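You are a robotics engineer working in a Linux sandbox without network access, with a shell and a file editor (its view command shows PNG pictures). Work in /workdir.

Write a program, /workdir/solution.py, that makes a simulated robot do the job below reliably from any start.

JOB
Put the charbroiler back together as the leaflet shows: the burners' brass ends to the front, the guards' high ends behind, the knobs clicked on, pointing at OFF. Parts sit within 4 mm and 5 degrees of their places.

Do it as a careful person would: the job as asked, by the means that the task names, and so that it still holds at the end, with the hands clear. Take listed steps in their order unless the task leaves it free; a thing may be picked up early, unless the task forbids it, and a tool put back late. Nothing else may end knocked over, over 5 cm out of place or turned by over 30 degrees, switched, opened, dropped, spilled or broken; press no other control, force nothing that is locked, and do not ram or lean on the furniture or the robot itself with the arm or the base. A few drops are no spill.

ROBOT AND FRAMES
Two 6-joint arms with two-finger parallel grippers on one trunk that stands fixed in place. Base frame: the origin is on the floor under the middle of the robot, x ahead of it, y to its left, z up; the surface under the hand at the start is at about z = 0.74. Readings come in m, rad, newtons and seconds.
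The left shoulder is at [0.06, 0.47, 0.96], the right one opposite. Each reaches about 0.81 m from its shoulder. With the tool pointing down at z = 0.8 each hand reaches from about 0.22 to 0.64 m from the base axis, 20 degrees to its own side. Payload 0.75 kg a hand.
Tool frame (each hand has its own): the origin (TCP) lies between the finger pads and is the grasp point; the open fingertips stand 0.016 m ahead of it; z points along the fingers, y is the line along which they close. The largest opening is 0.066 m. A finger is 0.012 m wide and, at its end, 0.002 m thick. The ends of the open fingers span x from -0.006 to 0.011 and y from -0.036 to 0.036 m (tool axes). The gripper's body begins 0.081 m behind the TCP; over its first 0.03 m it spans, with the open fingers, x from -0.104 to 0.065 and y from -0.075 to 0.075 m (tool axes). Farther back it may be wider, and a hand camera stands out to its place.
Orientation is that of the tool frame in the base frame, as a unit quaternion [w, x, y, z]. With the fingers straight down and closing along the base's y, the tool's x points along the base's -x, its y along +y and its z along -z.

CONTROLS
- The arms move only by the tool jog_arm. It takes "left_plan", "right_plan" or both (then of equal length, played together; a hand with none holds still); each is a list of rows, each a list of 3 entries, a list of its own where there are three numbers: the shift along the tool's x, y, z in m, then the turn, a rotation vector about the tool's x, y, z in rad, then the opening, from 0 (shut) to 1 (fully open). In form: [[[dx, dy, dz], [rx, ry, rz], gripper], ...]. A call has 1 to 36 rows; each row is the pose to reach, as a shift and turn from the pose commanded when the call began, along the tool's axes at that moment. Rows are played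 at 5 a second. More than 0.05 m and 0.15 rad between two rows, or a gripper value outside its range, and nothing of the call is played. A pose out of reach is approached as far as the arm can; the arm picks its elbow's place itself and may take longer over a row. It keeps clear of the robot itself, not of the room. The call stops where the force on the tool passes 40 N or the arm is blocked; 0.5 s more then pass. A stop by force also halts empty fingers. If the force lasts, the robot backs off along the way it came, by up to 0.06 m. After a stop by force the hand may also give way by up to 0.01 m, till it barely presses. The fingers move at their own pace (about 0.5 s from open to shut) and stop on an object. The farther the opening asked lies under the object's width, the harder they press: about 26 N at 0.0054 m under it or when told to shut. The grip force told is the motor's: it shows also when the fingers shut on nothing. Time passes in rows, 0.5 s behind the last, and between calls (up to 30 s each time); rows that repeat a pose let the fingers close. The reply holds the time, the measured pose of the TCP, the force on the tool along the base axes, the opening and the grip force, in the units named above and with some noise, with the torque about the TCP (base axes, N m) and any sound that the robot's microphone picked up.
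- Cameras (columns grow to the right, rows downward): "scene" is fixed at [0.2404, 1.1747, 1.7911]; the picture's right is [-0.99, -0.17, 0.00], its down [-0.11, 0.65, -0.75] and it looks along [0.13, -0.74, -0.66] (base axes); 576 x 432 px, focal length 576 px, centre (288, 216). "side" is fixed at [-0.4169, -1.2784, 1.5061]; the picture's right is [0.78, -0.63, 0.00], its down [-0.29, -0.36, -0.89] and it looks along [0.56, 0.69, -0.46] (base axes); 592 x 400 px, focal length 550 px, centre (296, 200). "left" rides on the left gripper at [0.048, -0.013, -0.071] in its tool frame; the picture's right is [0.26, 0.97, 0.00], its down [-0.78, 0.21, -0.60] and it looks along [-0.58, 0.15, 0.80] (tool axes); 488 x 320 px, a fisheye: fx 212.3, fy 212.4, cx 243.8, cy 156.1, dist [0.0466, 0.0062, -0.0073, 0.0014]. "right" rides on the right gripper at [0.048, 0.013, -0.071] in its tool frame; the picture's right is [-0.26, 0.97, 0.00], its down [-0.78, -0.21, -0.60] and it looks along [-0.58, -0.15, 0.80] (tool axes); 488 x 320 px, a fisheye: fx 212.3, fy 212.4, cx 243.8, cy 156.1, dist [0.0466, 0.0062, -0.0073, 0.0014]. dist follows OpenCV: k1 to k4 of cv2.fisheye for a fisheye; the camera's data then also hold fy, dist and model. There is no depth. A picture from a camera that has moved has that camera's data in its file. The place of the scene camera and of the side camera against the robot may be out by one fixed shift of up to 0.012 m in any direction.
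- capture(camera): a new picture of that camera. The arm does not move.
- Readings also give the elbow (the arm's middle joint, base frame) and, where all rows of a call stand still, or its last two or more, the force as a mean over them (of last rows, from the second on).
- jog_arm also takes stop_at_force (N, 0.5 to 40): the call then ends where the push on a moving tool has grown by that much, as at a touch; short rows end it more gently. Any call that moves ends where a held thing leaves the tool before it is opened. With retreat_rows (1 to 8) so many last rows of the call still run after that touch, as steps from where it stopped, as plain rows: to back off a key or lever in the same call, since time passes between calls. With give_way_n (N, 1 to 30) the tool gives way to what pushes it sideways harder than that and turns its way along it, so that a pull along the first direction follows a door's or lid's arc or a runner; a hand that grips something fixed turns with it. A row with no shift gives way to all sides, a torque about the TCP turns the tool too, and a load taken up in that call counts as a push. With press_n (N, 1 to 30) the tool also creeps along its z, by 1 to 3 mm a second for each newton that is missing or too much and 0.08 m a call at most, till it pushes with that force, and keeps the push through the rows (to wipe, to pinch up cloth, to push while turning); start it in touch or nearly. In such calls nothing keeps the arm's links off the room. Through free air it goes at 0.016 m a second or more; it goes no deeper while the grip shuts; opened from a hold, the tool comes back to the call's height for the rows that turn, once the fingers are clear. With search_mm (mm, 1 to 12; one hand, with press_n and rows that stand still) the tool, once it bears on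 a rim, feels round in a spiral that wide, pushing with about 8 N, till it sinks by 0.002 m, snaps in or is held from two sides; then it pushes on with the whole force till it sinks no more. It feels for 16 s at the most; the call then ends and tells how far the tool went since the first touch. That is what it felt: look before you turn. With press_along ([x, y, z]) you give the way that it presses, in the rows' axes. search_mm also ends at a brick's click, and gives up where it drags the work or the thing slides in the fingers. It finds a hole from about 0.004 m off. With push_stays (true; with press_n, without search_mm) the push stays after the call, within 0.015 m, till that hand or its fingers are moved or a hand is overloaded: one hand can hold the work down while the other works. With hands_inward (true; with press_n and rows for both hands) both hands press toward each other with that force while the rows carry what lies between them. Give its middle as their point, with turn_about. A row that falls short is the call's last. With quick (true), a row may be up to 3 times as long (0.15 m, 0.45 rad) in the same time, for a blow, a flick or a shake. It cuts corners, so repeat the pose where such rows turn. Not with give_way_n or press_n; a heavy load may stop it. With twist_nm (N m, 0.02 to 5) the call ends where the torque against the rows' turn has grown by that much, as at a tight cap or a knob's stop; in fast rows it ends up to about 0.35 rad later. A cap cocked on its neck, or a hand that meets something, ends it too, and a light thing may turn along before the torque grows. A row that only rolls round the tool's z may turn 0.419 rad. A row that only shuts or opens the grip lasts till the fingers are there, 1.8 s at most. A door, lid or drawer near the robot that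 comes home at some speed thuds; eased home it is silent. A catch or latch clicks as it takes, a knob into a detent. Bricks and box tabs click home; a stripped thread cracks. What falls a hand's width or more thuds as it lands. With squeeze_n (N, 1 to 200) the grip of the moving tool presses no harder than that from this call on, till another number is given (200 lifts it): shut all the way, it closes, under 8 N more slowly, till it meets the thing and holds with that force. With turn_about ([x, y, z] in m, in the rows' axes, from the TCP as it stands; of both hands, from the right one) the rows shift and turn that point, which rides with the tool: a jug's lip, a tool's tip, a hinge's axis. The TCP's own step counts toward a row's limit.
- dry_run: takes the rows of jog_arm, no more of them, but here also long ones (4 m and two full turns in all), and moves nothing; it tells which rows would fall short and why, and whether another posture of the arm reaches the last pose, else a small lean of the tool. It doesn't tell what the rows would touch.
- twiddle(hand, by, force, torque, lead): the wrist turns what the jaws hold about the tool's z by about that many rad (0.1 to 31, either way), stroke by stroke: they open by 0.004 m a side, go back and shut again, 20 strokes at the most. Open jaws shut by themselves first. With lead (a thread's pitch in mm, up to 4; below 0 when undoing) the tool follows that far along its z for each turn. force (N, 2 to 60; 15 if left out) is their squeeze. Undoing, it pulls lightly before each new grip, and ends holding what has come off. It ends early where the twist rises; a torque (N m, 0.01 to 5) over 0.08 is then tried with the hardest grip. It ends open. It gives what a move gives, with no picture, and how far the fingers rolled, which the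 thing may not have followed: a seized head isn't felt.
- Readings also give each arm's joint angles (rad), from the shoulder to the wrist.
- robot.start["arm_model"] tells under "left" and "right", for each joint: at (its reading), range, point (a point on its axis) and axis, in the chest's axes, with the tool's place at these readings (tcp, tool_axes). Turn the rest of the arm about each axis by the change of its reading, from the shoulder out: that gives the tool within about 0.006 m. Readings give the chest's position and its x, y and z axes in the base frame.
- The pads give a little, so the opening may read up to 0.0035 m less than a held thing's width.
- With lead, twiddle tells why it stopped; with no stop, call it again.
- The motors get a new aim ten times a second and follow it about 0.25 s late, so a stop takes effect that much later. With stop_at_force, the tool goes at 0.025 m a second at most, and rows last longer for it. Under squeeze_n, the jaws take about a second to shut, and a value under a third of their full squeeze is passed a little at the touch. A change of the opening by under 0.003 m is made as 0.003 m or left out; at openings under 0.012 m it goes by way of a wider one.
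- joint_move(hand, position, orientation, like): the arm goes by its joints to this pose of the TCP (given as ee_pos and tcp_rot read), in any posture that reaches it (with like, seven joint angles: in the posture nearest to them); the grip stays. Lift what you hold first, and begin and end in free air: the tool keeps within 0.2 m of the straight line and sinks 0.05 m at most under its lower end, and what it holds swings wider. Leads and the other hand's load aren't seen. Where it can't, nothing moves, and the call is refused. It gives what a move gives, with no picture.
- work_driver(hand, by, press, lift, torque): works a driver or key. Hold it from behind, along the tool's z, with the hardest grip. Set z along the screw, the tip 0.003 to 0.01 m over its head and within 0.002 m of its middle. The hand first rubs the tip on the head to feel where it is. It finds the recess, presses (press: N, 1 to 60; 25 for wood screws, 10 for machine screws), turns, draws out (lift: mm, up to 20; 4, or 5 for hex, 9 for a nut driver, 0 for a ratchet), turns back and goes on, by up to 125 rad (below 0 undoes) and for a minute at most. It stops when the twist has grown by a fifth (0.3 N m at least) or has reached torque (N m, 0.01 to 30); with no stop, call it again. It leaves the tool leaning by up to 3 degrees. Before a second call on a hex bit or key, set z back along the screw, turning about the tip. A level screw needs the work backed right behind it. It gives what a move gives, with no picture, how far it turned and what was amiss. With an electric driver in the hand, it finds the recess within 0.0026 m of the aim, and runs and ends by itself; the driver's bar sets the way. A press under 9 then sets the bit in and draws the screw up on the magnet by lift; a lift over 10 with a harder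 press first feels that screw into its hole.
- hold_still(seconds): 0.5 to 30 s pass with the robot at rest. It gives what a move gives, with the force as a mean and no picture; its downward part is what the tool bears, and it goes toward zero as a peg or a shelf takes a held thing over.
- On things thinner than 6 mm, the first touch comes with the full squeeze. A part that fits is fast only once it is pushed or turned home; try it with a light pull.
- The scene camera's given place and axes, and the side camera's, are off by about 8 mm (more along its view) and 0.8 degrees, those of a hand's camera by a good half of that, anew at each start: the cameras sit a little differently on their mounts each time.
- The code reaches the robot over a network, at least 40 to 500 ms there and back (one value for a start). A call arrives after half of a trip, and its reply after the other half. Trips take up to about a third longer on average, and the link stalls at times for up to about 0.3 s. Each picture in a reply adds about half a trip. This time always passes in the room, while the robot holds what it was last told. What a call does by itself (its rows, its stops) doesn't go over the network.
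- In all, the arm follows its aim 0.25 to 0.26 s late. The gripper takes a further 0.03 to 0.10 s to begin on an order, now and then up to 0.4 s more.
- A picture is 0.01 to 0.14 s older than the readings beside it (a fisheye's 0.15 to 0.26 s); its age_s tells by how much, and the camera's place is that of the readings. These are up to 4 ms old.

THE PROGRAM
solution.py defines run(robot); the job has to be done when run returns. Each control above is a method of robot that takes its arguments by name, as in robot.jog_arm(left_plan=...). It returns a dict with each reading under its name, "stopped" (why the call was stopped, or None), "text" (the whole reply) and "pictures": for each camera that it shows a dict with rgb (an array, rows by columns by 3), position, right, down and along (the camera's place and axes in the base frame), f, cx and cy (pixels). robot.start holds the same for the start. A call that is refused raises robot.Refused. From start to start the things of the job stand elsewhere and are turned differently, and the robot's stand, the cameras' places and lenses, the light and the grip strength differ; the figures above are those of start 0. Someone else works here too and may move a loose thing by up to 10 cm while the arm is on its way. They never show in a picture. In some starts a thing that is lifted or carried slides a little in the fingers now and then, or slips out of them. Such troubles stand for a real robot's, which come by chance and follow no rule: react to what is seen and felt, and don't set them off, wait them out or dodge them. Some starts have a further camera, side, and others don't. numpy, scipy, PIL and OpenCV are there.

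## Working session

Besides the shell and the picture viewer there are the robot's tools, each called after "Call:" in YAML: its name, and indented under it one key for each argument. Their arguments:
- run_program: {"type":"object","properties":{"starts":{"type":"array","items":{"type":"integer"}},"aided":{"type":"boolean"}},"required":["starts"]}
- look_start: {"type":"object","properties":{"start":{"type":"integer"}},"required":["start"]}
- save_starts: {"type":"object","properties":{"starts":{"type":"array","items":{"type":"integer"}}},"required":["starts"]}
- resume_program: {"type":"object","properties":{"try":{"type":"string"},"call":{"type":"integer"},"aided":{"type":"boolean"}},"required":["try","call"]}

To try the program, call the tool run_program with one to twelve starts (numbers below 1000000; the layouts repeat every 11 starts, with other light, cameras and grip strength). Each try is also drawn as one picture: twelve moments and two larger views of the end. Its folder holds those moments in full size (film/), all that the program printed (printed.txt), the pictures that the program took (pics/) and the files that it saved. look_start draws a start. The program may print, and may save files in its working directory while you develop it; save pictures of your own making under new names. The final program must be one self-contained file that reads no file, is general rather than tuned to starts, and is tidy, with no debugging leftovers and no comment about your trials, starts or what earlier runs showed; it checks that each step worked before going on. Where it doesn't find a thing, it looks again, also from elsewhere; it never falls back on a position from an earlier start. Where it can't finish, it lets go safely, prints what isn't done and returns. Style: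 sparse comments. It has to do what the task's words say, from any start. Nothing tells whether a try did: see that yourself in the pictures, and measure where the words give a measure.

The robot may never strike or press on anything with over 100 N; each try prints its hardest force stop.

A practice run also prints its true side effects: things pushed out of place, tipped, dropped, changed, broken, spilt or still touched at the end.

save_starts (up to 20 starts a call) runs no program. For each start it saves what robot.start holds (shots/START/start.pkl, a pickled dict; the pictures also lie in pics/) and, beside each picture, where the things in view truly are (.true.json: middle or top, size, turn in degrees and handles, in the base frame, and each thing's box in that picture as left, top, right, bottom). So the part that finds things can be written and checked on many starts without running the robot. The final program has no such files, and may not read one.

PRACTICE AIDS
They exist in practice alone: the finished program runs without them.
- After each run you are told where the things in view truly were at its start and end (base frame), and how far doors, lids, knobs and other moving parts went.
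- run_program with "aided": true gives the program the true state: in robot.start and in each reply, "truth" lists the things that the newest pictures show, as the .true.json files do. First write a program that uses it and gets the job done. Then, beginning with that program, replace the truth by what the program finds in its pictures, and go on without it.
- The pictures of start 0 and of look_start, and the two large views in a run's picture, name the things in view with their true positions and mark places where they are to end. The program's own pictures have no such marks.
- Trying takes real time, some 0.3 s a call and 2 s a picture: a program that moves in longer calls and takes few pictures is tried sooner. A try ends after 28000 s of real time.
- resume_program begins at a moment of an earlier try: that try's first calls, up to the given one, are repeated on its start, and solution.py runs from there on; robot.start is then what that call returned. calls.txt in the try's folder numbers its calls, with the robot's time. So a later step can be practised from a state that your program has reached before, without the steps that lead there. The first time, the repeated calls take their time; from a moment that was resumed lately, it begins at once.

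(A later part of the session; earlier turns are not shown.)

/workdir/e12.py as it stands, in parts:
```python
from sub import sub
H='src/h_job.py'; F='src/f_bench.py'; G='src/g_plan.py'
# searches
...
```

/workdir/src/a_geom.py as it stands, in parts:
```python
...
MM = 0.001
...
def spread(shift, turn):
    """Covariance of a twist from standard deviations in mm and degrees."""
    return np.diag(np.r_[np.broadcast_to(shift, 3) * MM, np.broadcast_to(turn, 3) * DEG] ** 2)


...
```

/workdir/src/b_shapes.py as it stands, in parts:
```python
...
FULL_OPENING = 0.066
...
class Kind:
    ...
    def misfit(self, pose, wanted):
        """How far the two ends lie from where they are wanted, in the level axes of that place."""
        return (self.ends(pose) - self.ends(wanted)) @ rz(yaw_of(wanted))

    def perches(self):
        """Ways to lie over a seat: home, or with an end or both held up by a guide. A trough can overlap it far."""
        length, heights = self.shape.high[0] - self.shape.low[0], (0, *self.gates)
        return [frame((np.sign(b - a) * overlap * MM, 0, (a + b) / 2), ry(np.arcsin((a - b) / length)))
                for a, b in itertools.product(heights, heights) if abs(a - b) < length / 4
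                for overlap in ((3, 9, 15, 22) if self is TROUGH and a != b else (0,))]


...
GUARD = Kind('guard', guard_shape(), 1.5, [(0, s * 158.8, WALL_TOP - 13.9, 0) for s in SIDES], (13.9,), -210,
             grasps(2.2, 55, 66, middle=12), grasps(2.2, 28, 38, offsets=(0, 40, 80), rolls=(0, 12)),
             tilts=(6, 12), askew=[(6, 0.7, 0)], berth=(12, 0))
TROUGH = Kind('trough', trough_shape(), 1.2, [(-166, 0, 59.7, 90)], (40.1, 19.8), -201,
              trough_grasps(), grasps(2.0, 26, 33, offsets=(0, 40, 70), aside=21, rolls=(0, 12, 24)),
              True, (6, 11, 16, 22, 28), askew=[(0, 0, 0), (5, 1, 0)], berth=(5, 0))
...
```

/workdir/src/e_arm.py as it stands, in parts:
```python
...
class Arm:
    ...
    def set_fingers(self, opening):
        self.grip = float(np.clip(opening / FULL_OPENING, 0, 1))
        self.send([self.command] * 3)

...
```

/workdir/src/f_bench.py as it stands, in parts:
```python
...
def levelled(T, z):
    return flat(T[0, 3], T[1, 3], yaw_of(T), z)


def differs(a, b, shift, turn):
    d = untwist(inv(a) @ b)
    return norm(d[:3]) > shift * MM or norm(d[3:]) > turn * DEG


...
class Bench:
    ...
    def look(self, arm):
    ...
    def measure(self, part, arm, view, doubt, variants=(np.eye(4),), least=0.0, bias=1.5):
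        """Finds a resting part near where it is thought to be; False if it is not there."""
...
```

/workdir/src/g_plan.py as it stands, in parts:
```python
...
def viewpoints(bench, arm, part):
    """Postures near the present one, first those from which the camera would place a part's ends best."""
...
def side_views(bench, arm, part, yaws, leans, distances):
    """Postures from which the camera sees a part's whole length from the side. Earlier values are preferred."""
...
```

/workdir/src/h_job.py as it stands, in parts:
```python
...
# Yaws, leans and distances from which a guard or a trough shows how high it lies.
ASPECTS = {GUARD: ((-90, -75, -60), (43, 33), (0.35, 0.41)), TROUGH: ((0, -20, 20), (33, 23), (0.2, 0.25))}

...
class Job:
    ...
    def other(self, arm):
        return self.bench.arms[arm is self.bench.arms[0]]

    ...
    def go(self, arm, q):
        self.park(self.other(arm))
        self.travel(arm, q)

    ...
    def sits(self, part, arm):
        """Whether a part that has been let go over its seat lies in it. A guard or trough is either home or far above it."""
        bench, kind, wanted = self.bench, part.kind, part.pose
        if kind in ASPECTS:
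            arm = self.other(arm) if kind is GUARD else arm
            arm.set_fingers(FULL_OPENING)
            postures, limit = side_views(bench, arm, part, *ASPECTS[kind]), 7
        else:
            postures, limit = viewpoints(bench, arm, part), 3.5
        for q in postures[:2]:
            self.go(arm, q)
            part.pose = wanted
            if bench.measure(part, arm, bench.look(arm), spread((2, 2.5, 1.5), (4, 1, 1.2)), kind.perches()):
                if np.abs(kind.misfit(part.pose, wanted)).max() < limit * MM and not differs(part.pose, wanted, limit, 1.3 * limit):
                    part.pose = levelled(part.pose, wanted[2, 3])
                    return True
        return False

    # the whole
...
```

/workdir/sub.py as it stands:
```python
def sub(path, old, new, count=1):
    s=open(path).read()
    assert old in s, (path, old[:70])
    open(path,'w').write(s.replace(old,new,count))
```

```bash
cd /workdir && cat > e14.py <<'EOF'
from sub import sub
sub('src/h_job.py', "ASPECTS = {GUARD: ((-90, -75, -60), (43, 33), (0.35, 0.41)), TROUGH:", "ASPECTS = {GUARD: ((-90, -75, -60), (43, 33, 53), (0.35, 0.41, 0.47, 0.53)),\n           TROUGH:")
sub('src/h_job.py', '''        if kind in ASPECTS:
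            arm = self.other(arm) if kind is GUARD else arm
            arm.set_fingers(FULL_OPENING)
            postures, limit = side_views(bench, arm, part, *ASPECTS[kind]), 7
        else:
            postures, limit = viewpoints(bench, arm, part), 3.5
        for q in postures[:2]:
            self.go(arm, q)
            part.pose = wanted
            if bench.measure(part, arm, bench.look(arm), spread((2, 2.5, 1.5), (4, 1, 1.2)), kind.perches()):
                if np.abs(kind.misfit(part.pose, wanted)).max() < limit * MM and not differs(part.pose, wanted, limit, 1.3 * limit):
                    part.pose = levelled(part.pose, wanted[2, 3])
                    return True
        return False
''', '''        stops, limit, seen = [(arm, q) for q in viewpoints(bench, arm, part)], 3.5, False
        if kind in ASPECTS:
            arm = self.other(arm) if kind is GUARD else arm
            arm.set_fingers(FULL_OPENING)
            stops, limit = [(arm, q) for q in side_views(bench, arm, part, *ASPECTS[kind])[:2]] + stops, 7
        for k, (arm, q) in enumerate(stops[:3]):
            if seen and k == 2:
                break
            self.go(arm, q)
            part.pose = wanted
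            if bench.measure(part, arm, bench.look(arm), spread((2, 2.5, 1.5), (4, 1, 1.2)), kind.perches()):
                seen = True
                if np.abs(kind.misfit(part.pose, wanted)).max() < limit * MM and not differs(part.pose, wanted, limit, 1.3 * limit):
                    part.pose = levelled(part.pose, wanted[2, 3])
                    return True
        return False
''')
EOF
python3 e14.py; sed -n '/^class Shape/,/^def burner_shape/p' src/a_geom.py src/b_shapes.py; sed -n '/^def body_shape/,/^def grasps/p' src/b_shapes.py | head -60; grep -n "PLAN guard" runs/044_start84/log.txt | head -3 | cut -c1-150; cat dev/dbg.py | sed -n 1,175p | cut -c1-210
```

```text
class Shape:
    """Convex solids, each with a tone, and points along the edges that a picture may show."""
    CREASE, HOLLOW, ROUND, MARK = range(4)

    def __init__(self, solids, marks=(), step=2 * MM, outline_only=False):
        self.outline_only = outline_only
        self.corners = np.vstack([v for v, _ in solids] + [m[0] for m in marks]) * MM
        self.low, self.high = self.corners.min(0), self.corners.max(0)
        self.bounds = np.array([[v.min(0), v.max(0)] for v, _ in solids]) * MM
        self.tones = [tone for _, tone in solids]
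        planes, edges, first = [], [], 0
        for v, tone in solids:
            hull = ConvexHull(v * MM)
            eq = hull.equations
            planes.append(eq[np.unique(eq.round(4) + 0.0, axis=0, return_index=True)[1]])
            for f, others in enumerate(hull.neighbors):
                for g in others[others > f]:
                    bend = eq[f, :3] @ eq[g, :3]
                    if bend < 0.999:
                        a, b = np.intersect1d(hull.simplices[f], hull.simplices[g]) + first
                        edges.append((a, b, eq[f, :3], eq[g, :3], self.ROUND if bend > 0.9 else self.CREASE, tone))
            first += len(v)
        for v, tone in marks:
            for k in range(len(v)):
                out = unit(np.cross(v[(k + 1) % len(v)] - v[k], (0, 0, 1)))
                edges.append((first + k, first + (k + 1) % len(v), out, np.array([0, 0, 1.]), self.MARK, tone))
            first += len(v)
        self.planes = np.vstack(planes)
        self.starts = np.cumsum([0] + [len(p) for p in planes[:-1]])
        a, b, n1, n2, kind, tone = (np.array(c) for c in zip(*edges))
        count = np.maximum(norm(self.corners[b] - self.corners[a], axis=1) // step, 1).astype(int)
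        e = np.repeat(np.arange(len(a)), count)
        share = np.concatenate([(np.arange(n) + 0.5) / n for n in count])
        P = self.corners[a[e]] + share[:, None] * (self.corners[b[e]] - self.corners[a[e]])
        out, side = unit(n1 + n2)[e], unit(n1 - n2)[e]
        beyond, one, two = (self.depth(P + 0.4 * MM * d) < 0 for d in (out, side, -side))
        kind = kind[e]
        mark, hollow = kind == self.MARK, beyond & (one != two) & (kind == self.CREASE)
        keep = mark | hollow | ~(beyond | one | two) | ((kind == self.ROUND) & ~beyond)
        kind[hollow] = self.HOLLOW
        out = np.where(hollow[:, None], np.where(one[:, None], -side, side), out)
        self.edge, self.share, self.ends = e[keep], share[keep], (a[e][keep], b[e][keep])
        self.P, self.out, self.kind, self.tone = P[keep], out[keep], kind[keep], tone[e][keep]
        self.n1, self.n2 = n1[e][keep], n2[e][keep]
        self.T = unit(self.corners[self.ends[1]] - self.corners[self.ends[0]])

    def depth(self, P):
        """How far points lie outside the nearest face plane; below zero inside."""
        return np.maximum.reduceat(P @ self.planes[:, :3].T + self.planes[:, 3], self.starts, 1).min(1)

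    def distance(self, P):
        gap = np.maximum(self.bounds[:, 0] - P[:, None], P[:, None] - self.bounds[:, 1])
        boxed = np.where((gap > 0).any(2), norm(np.maximum(gap, 0), axis=2), -1)
        faced = np.maximum.reduceat(P @ self.planes[:, :3].T + self.planes[:, 3], self.starts, 1)
        return np.maximum(boxed, faced).min(1)

    def crossed(self, P, eye):
        """Whether the sight line through each point meets a solid before it, and behind it."""
        height = (P @ self.planes[:, :3].T + self.planes[:, 3]).astype(np.float32)
        rate = ((eye - P) @ self.planes[:, :3].T).astype(np.float32)
        rate[np.abs(rate) < 1e-9] = 1e-9
        t = -height / rate
        enter = np.maximum.reduceat(np.where(rate < 0, t, -np.inf), self.starts, 1)
        leave = np.minimum.reduceat(np.where(rate > 0, t, np.inf), self.starts, 1)
        hit = enter < leave
        return (hit & (leave > 0) & (enter < 1)).any(1), (hit & (leave <= 0)).any(1)


# ---------------------------------------------------------------- the charbroiler, its parts and the hand
# The body's frame lies on the table under the firebox with x to the back. A part's frame lies
# under its middle, with x along it (to the back when it is in place).

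PITCH, INNER, OUTER, LEDGE, STEM, WALL_TOP = 100.5, 151.2, 166.4, 79.5, -232.2, 157.7
STEPS = ((85.5, 49.3), (101.8, 81.6), (113.0, 115.5), (123.9, 127.6), (135.2, 0))
SIDES, ROWS, GRATE_FOOT = (-1, 1), (-PITCH, PITCH, 0), 116.5


def body_shape():
    under, end, plate, panel = 12.3, 135.2, -140.9, -191.2
    solids = [box(-85.5, 85.5, -INNER, INNER, under, 29.8), box(end, 136.5, -172.7, 172.7, under, 229.8),
              box(plate, -end, -OUTER, OUTER, under, 99.8), box(panel, plate, -OUTER, OUTER, under, 59.7),
              box(-260.8, panel, -OUTER, OUTER, under, LEDGE)]
    for s in SIDES:
        solids += [box(-end, end, s * INNER, s * OUTER, under, WALL_TOP),
                   box(panel, plate, s * 102.5, s * OUTER, 59.7, LEDGE),
                   box(plate, -end, s * INNER, s * OUTER, 99.8, 169.8)]
        solids += [box(s * x, s * far, -INNER, INNER, under, z) for (x, z), (far, _) in zip(STEPS, STEPS[1:])]
        for y, t in itertools.product(ROWS, SIDES):
            solids += [box(s * 86.4, s * 101.8, y + t * 13.7, y + t * 21.2, 49.3, 59.7),
                       box(s * 103.5, s * 113.0, y + t * 27.8, y + t * 35.4, 81.6, 88.1)]
    solids += [prism(2, LEDGE, 90.3, circle(STEM, y, 3.5, 16)) for y in ROWS]
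    return Shape([(v, 'steel') for v in solids])


def patch(x0, x1, y, z):
    return np.array([(x0, -y, z), (x1, -y, z), (x1, y, z), (x0, y, z)])


def burner_shape():
def body_shape():
    under, end, plate, panel = 12.3, 135.2, -140.9, -191.2
    solids = [box(-85.5, 85.5, -INNER, INNER, under, 29.8), box(end, 136.5, -172.7, 172.7, under, 229.8),
              box(plate, -end, -OUTER, OUTER, under, 99.8), box(panel, plate, -OUTER, OUTER, under, 59.7),
              box(-260.8, panel, -OUTER, OUTER, under, LEDGE)]
    for s in SIDES:
        solids += [box(-end, end, s * INNER, s * OUTER, under, WALL_TOP),
                   box(panel, plate, s * 102.5, s * OUTER, 59.7, LEDGE),
                   box(plate, -end, s * INNER, s * OUTER, 99.8, 169.8)]
        solids += [box(s * x, s * far, -INNER, INNER, under, z) for (x, z), (far, _) in zip(STEPS, STEPS[1:])]
        for y, t in itertools.product(ROWS, SIDES):
            solids += [box(s * 86.4, s * 101.8, y + t * 13.7, y + t * 21.2, 49.3, 59.7),
                       box(s * 103.5, s * 113.0, y + t * 27.8, y + t * 35.4, 81.6, 88.1)]
    solids += [prism(2, LEDGE, 90.3, circle(STEM, y, 3.5, 16)) for y in ROWS]
    return Shape([(v, 'steel') for v in solids])


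def patch(x0, x1, y, z):
    return np.array([(x0, -y, z), (x1, -y, z), (x1, y, z), (x0, y, z)])


def burner_shape():
    solids = [(box(-100, -50.8, -11.4, 11.4, 0, 23), 'brass'), (box(80.5, 100.2, -11.6, 11.6, 0, 23.1), 'iron'),
              (prism(0, -50.8, 80.5, circle(0, 12, 11.9)), 'iron')]
    ports = [(patch(x - 1.4, x + 1.4, 1.4, 24), 'white') for x in range(-40, 69, 9)]
    return Shape(solids, [(patch(-88.7, -64.3, 6, 23), 'iron')] + ports)


def radiant_shape():
    return Shape([(prism(0, -111, 111, [(0, 26.9), (-26.1, 11.4), (-26.1, 0), (26.1, 0), (26.1, 11.4)]), 'copper')])


def grate_shape():
    bar = np.array([(9.8, 1.8), (20.3, 1.8), (20.3, 20.6), (18.5, 23.5), (11.6, 23.5), (9.8, 20.6)])
    solids = [prism(0, -122, 122, bar * (s, 1)) for s in SIDES] + [box(-4, 4, -9.8, 9.8, 1.2, 8)]
    return Shape([(v, 'iron') for v in solids + [box(s * 110.9, s * 122, -28.8, 28.8, 0, 10) for s in SIDES]])


def guard_shape():
    end = 133.5
    solids = [box(-end, end, s * 12, s * 10.5, 0, 13.9) for s in SIDES] + [box(-end, end, -12, 12, 13.9, 15.4)]
    solids += [prism(1, -1.1, 1.1, [(-end, 15.4), (end, 15.4), (end, 82.2), (28.9, 82.2), (-end, 34.7)])]
    return Shape([(v, 'steel') for v in solids])


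def trough_shape():
    solids = [box(-100, 100, s * 20, s * 22, 0, 40) for s in SIDES] + [box(s * 98, s * 100, -20, 20, 0, 40) for s in SIDES]
    return Shape([(v, 'steel') for v in solids + [box(-98, 98, -20, 20, 0, 2)]])


def knob_shape():
    disc = np.array([(*p, z) for r, z in ((18.8, 0), (17.0, 14.9)) for p in circle(0, 0, r, 24)])
    return Shape([(disc, 'iron'), (box(-16.4, 16.4, -5.4, 5.4, 14.9, 30.6), 'iron')],
                 [(patch(1, 15.5, 1.6, 30.6), 'white')], step=MM)


def finger_solids(side, opening=0.0):
    """One finger in the tool's frame, in mm."""
    layers = ((15.0, -0.9, 9.0, 0.0, 2.1), (-40.0, -20.8, 19.8, 5.54, 26.4), (-57.5, -27.1, 19.8, 7.3, 28.0))
    wedge = np.array([(x, y, z) for z, x0, x1, y0, y1 in layers for x in (x0, x1) for y in (y0, y1)])
575: 759 PLAN guard [462. 460. 740.] cost 4.0 0.3s seat 0 l p32 r0 o9 w2 t0 z0 op7.0 h50 | l p32 r0 o9 w2 t0 z0 op7.0 h50 | r p-16 r0 o14 w2 t0 z0 op7
587: 773 PLAN guard [464. 460. 791.] cost 3.4 0.2s seat 0 l p33 r0 o9 w2 t0 z0 op7.0 h50 | r p-16 r0 o14 w2 t0 z0 op7.0 h50 | r p-16 r0 o14 w2 t6 z1 o
596: 790 PLAN guard [361. -82. 820.] cost 0.6 0.2s seat 0 r p-16 r0 o14 w2 t0 z0 op7.0 h50 | r p-16 r0 o14 w2 t6 z1 op7.0 h39


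# ======== development hooks
import pickle, time, traceback
np.set_printoptions(precision=1, suppress=True, linewidth=200)
KNAME = {'tube burner': 'burner', 'flame radiant': 'radiant', 'cast iron grate': 'grate', 'splash guard': 'guard', 'grease trough': 'trough', 'gas knob': 'knob'}
class Spy:
    def __init__(s, robot): s.r, s.start, s.Refused, s.n, s.truth, s.last, s.t = robot, robot.start, robot.Refused, 0, robot.start.get('truth'), robot.start, 0
    def __getattr__(s, name):
        def call(**kw):
            s.n += 1
            r = getattr(s.r, name)(**kw)
            if name == 'capture': s.truth, s.raw = r.get('truth'), r['pictures'][kw['camera']]
            else:
                s.last, s.t = r, r.get('time_s', s.t)
                extra = [l for l in r['text'].split('\n') if any(w in l.lower() for w in ('sound', 'heard', 'click', 'thud', 'reach', 'short', 'left the', 'slid'))]
                if r.get('stopped') or extra or 'press_n' in kw and name == 'jog_arm': log('!!', name, r.get('stopped'), ' / '.join(l for l in r['text'].split('\n') if not l.startswith(('left_', 'right_', 'ches
            return r
        return call
SPY = None; W = np.eye(4); DUMP = []; JOB = None
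def log(*a): print('%4d' % SPY.n, *a, flush=True, file=OUT)
def true_poses():
    return [(KNAME[t['name']], flat(t['centre'][0], t['centre'][1], (t['yaw'] + (0 if t['name'] == 'grease trough' else 90)) * DEG, t['foot_top_z'][0]), t) for t in SPY.truth or [] if t['name'] in KNAME]
def versus(part):
    c = [(norm((inv(W) @ T)[:3, 3] - part.pose[:3, 3]), inv(W) @ T, t) for k, T, t in true_poses() if k == part.kind.name]
    if not c: return ''
    d, T, t = min(c, key=lambda x: x[0])
    if d > .06: return 'true: none near'
    T = min((T @ u for u in part.kind.turns), key=lambda U: norm(U - part.pose))
    mid = carry(part.pose, (part.kind.shape.low + part.kind.shape.high) / 2)
    e = (np.r_[T[:2, 3], t['centre'][2]] - mid) @ rz(yaw_of(part.pose))
    return 'true-mine %s yaw %.1f' % (e / MM, wrap(yaw_of(T) - yaw_of(part.pose)) / DEG)
def desc(s):
    G = s.grasp; rel = inv(s.spot.pose) @ s.pose
    return '%s p%.0f r%.0f o%.0f w%.0f t%.0f z%.0f op%.1f h%.0f' % (s.arm.hand[0], np.arcsin(G[2, 0]) / DEG, np.arcsin(G[2, 1]) / DEG, carry(G, FINGERTIP - (0, 0, .004))[0] / MM, s.width / MM, np.arcsin(rel[2, 
def hook(cls, name):
    def deco(f):
        old = getattr(cls, name); setattr(cls, name, lambda *a, **k: f(old, *a, **k))
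    return deco
def tw(T): d = untwist(T); return np.r_[d[:3] / MM, d[3:] / DEG]
FITS = []
@hook(Fit, '__init__')
def _(old, s, pic, shape, guess, cov, *a, **k):
    old(s, pic, shape, guess, cov, *a, **k); FITS.append((shape, s, guess)); del FITS[:-30]
@hook(Job, 'survey')
def _(old, job):
    global W, JOB
    JOB = job; old(job); b = job.bench
    log('survey', {k.name: b.missing(k) for k in KINDS if b.missing(k)}, 'body', b.body[:2, 3] / MM, '%.2f' % (yaw_of(b.body) / DEG), 'cpu %.0f' % time.process_time())
    tr = [(KNAME[t['name']], np.array(t['centre'][:2])) for t in SPY.start.get('truth') or [] if t['name'] in KNAME]
    if tr:
        pairs = [(p.pose[:2, 3], min((c for k, c in tr if k == p.kind.name), key=lambda c: norm(c - p.pose[:2, 3]), default=np.zeros(2))) for p in b.parts]
        A, B = map(np.array, zip(*[(a, c) for a, c in pairs if norm(a - c) < .04] or pairs))
        a, c = A - A.mean(0), B - B.mean(0); yaw = np.arctan2((a[:, 0] * c[:, 1] - a[:, 1] * c[:, 0]).sum(), (a * c).sum())
        W = frame(np.r_[B.mean(0) - rz(yaw)[:2, :2] @ A.mean(0), 0], rz(yaw))
        log('W', tw(W), 'rms %.1f' % (np.sqrt(((A @ W[:2, :2].T + W[:2, 3] - B) ** 2).mean()) / MM), 'true body', (W @ b.body)[:2, 3] / MM, '%.2f' % (yaw_of(W @ b.body) / DEG))
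TARGET = None
@hook(Bench, 'look')
def _(old, b, arm, *a, **k):
    before, held = arm.tool(), arm.held; del FITS[:]
    v = old(b, arm, *a, **k)
    f = [f for s, f, g in FITS if s is BODY]
    txt = 'look ' + ('body n%d s%.2f' % (f[-1].count, f[-1].support) if f else '') + ' dtool %s' % tw(inv(before) @ arm.tool())
    if arm.part:
        f = [f for s, f, g in FITS if s is arm.part.kind.shape]
        if f: txt += ' | load s%.2f/%d d%s' % (arm.load_support, len(f), tw(inv(PADS) @ arm.held @ inv(held) @ PADS))
        if TARGET is not None: m = arm.part.kind.misfit(arm.part.pose, TARGET) / MM; txt += ' | x%.1f y%.1f,%.1f z%.1f,%.1f' % (m[:, 0].mean(), *m[:, 1], *m[:, 2])
        txt += ' ' + versus(arm.part)
    log(txt)
    DUMP.append(dict(n=SPY.n, raw=SPY.raw, hand=arm.hand, q=arm.q, camera=v.camera, cov=v.cov, mount=arm.mount, opening=arm.opening, held=arm.held, load=b.parts.index(arm.part) if arm.part else None, body=b.bod
    return v
@hook(Bench, 'measure')
def _(old, b, part, *a, **k):
    before = part.pose; del FITS[:]
    ok = old(b, part, *a, **k); f = max((f for s, f, g in FITS if s is part.kind.shape), key=lambda f: f.merit)
    log('measure', part.kind.name, bool(ok), 'n%d s%.2f' % (f.count, f.support), 'd', tw(inv(before) @ part.pose), versus(part)); return ok
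@hook(Plan, '__init__')
def _(old, P, b, part, *a, **k):
    t = time.process_time(); old(P, b, part, *a, **k)
    log('PLAN', part.kind.name, (part.pose[:3, 3] / MM).round(), 'cost %.1f %.1fs' % (P.cost, time.process_time() - t), 'seat', P.steps[-1].spot.seat if P.steps else None, ' | '.join(desc(s) for s in P.steps))
@hook(Job, 'put')
def _(old, job, part, stance):
    global TARGET
    TARGET = stance.pose
    try: return old(job, part, stance)
    finally: TARGET = None
@hook(Arm, 'set_fingers')
def _(old, arm, w, *a, **k):
    before = arm.tool(); old(arm, w, *a, **k)
    if w == 0 or arm.part: log('fingers %.1f -> %.1f' % (w / MM, arm.opening / MM), 'F%.0f' % SPY.last[arm.hand + '_gripper_force'], 'moved', tw(inv(before) @ arm.tool()))
@hook(Arm, 'creep')
def _(old, arm, goal, point=None, *a, **k):
    old(arm, goal, point, *a, **k)
    p = goal[:3, 3] if point is None else point
    if VERBOSE: log('  creep err', (carry(arm.tool() @ inv(goal), p) - p) / MM, untwist(arm.tool() @ inv(goal))[3:] / DEG)
MOVES = []
@hook(Arm, 'move')
def _(old, arm, path, pace=FAST, touching=False):
    q0, c0, side = arm.q, unchain(arm.command), arm.play.side
    try: old(arm, path, pace, touching)
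    except Halted: snap('halt', hand=arm.hand, q0=q0, path=path); raise
    MOVES.append(dict(n=SPY.n, t=SPY.t, hand=arm.hand, q0=q0, c0=c0, side0=side, side=arm.play.side, path=np.array(path), c=unchain(arm.command), q=arm.q, pace=pace, rest=0, free=not touching, load=arm.part and
@hook(Rake, '__init__')
def _(old, r, b, part, berth):
    old(r, b, part, berth); log('RAKE', part.kind.name, (tw(inv(r.places[0]) @ r.places[-1])[[0, 1, 5]], r.opening, r.gripping, 'roll %.0f' % (np.arcsin(r.tools[0][2, 1]) / DEG)) if r.tools else None, [round(np
def snap(why, **more):
    b = JOB.bench
    arms = [{k: v for k, v in a.__dict__.items() if k not in ('robot', 'play', 'part', 'sights')} for a in b.arms]
    SNAPS.append(dict(n=SPY.n, why=why, body=b.body, far=b.far, wide=b.wide, parts=[(p.kind.name, p.pose, p.seat, p.level, p.home) for p in b.parts], arms=arms, loads=[b.parts.index(a.part) if a.part in b.parts
SNAPS = []
old_route = find_route
def find_route(bench, arm, goal, *a, **k):
    t = time.process_time()
    try: r = old_route(bench, arm, goal, *a, **k)
    except Halted: snap('route', hand=arm.hand, goal=goal); raise
    if time.process_time() - t > 3: log('slow route %.1f' % (time.process_time() - t))
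    return r
@hook(Job, 'recover')
def _(old, job, trouble):
    log('TROUBLE', trouble); snap('trouble', lost=job.bench.parts.index(trouble.part) if isinstance(trouble, Lost) else None); old(job, trouble)
@hook(Job, 'sits')
def _(old, job, part, arm):
    wanted = part.pose; ok = old(job, part, arm)
    log('SITS' if ok else 'MISSEATED', part.kind.name, tw(inv(wanted) @ part.pose), versus(part)); return ok
@hook(Job, 'advance')
def _(old, job, kind):
    snap('advance'); old(job, kind)
@hook(Bench, 'search_table')
def _(old, b, *a, **k):
    n = len(b.parts); old(b, *a, **k)
    log('search', len(b.parts) - n, 'found; missing', {k.name: b.missing(k) for k in KINDS if b.missing(k)}, [(p.kind.name, (p.pose[:2, 3] / MM).round(), versus(p)) for p in b.parts[n:]] if n else '')
@hook(Bench, 'measure_across')
def _(old, b, arm, view):
    held = arm.held; del FITS[:]; old(b, arm, view); f = FITS[-1][1]
    m = arm.part.kind.misfit(arm.part.pose, TARGET) / MM
    log('across n%d s%.2f' % (f.count, f.support), 'd', tw(inv(PADS) @ arm.held @ inv(held) @ PADS), '| x%.1f y%.1f,%.1f z%.1f,%.1f' % (m[:, 0].mean(), *m[:, 1], *m[:, 2]), versus(arm.part))
@hook(Bench, 'search_near')
def _(old, b, *a, **k):
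    n = len(b.parts); old(b, *a, **k)
    log('search near', [(p.kind.name, (p.pose[:3, 3] / MM).round(), p.level, versus(p)) for p in b.parts[n:]])
@hook(Job, 'install')
def _(old, job, kind):
    return old(job, kind) if not ONLY or kind.name in ONLY else True
def report():
    if not JOB or JOB.bench.body is None: return
    b = JOB.bench
    print('seated', ''.join(str(sum(p.seat is not None for p in b.parts if p.kind is k)) for k in KINDS), 'calls', SPY.n, 'sim %.0f cpu %.0f' % (SPY.t, time.process_time()))
ONLY = ()
VERBOSE = True
main = run
def run(robot):
    global SPY
    SPY = Spy(robot)
    global OUT
    OUT = open('log.txt', 'w')
    try: main(SPY)
    except Exception: print(traceback.format_exc()[-600:]); log(traceback.format_exc())
    log('END sim %.0f s cpu %.0f s' % (SPY.t, time.process_time()))
    report(); pickle.dump(dict(snaps=SNAPS, start={k: v for k, v in robot.start.items() if k != 'pictures'}, W=W), open('snaps.pkl', 'wb'))
    pickle.dump(DUMP, open('dump.pkl', 'wb')); pickle.dump(MOVES, open('moves.pkl', 'wb'))
```

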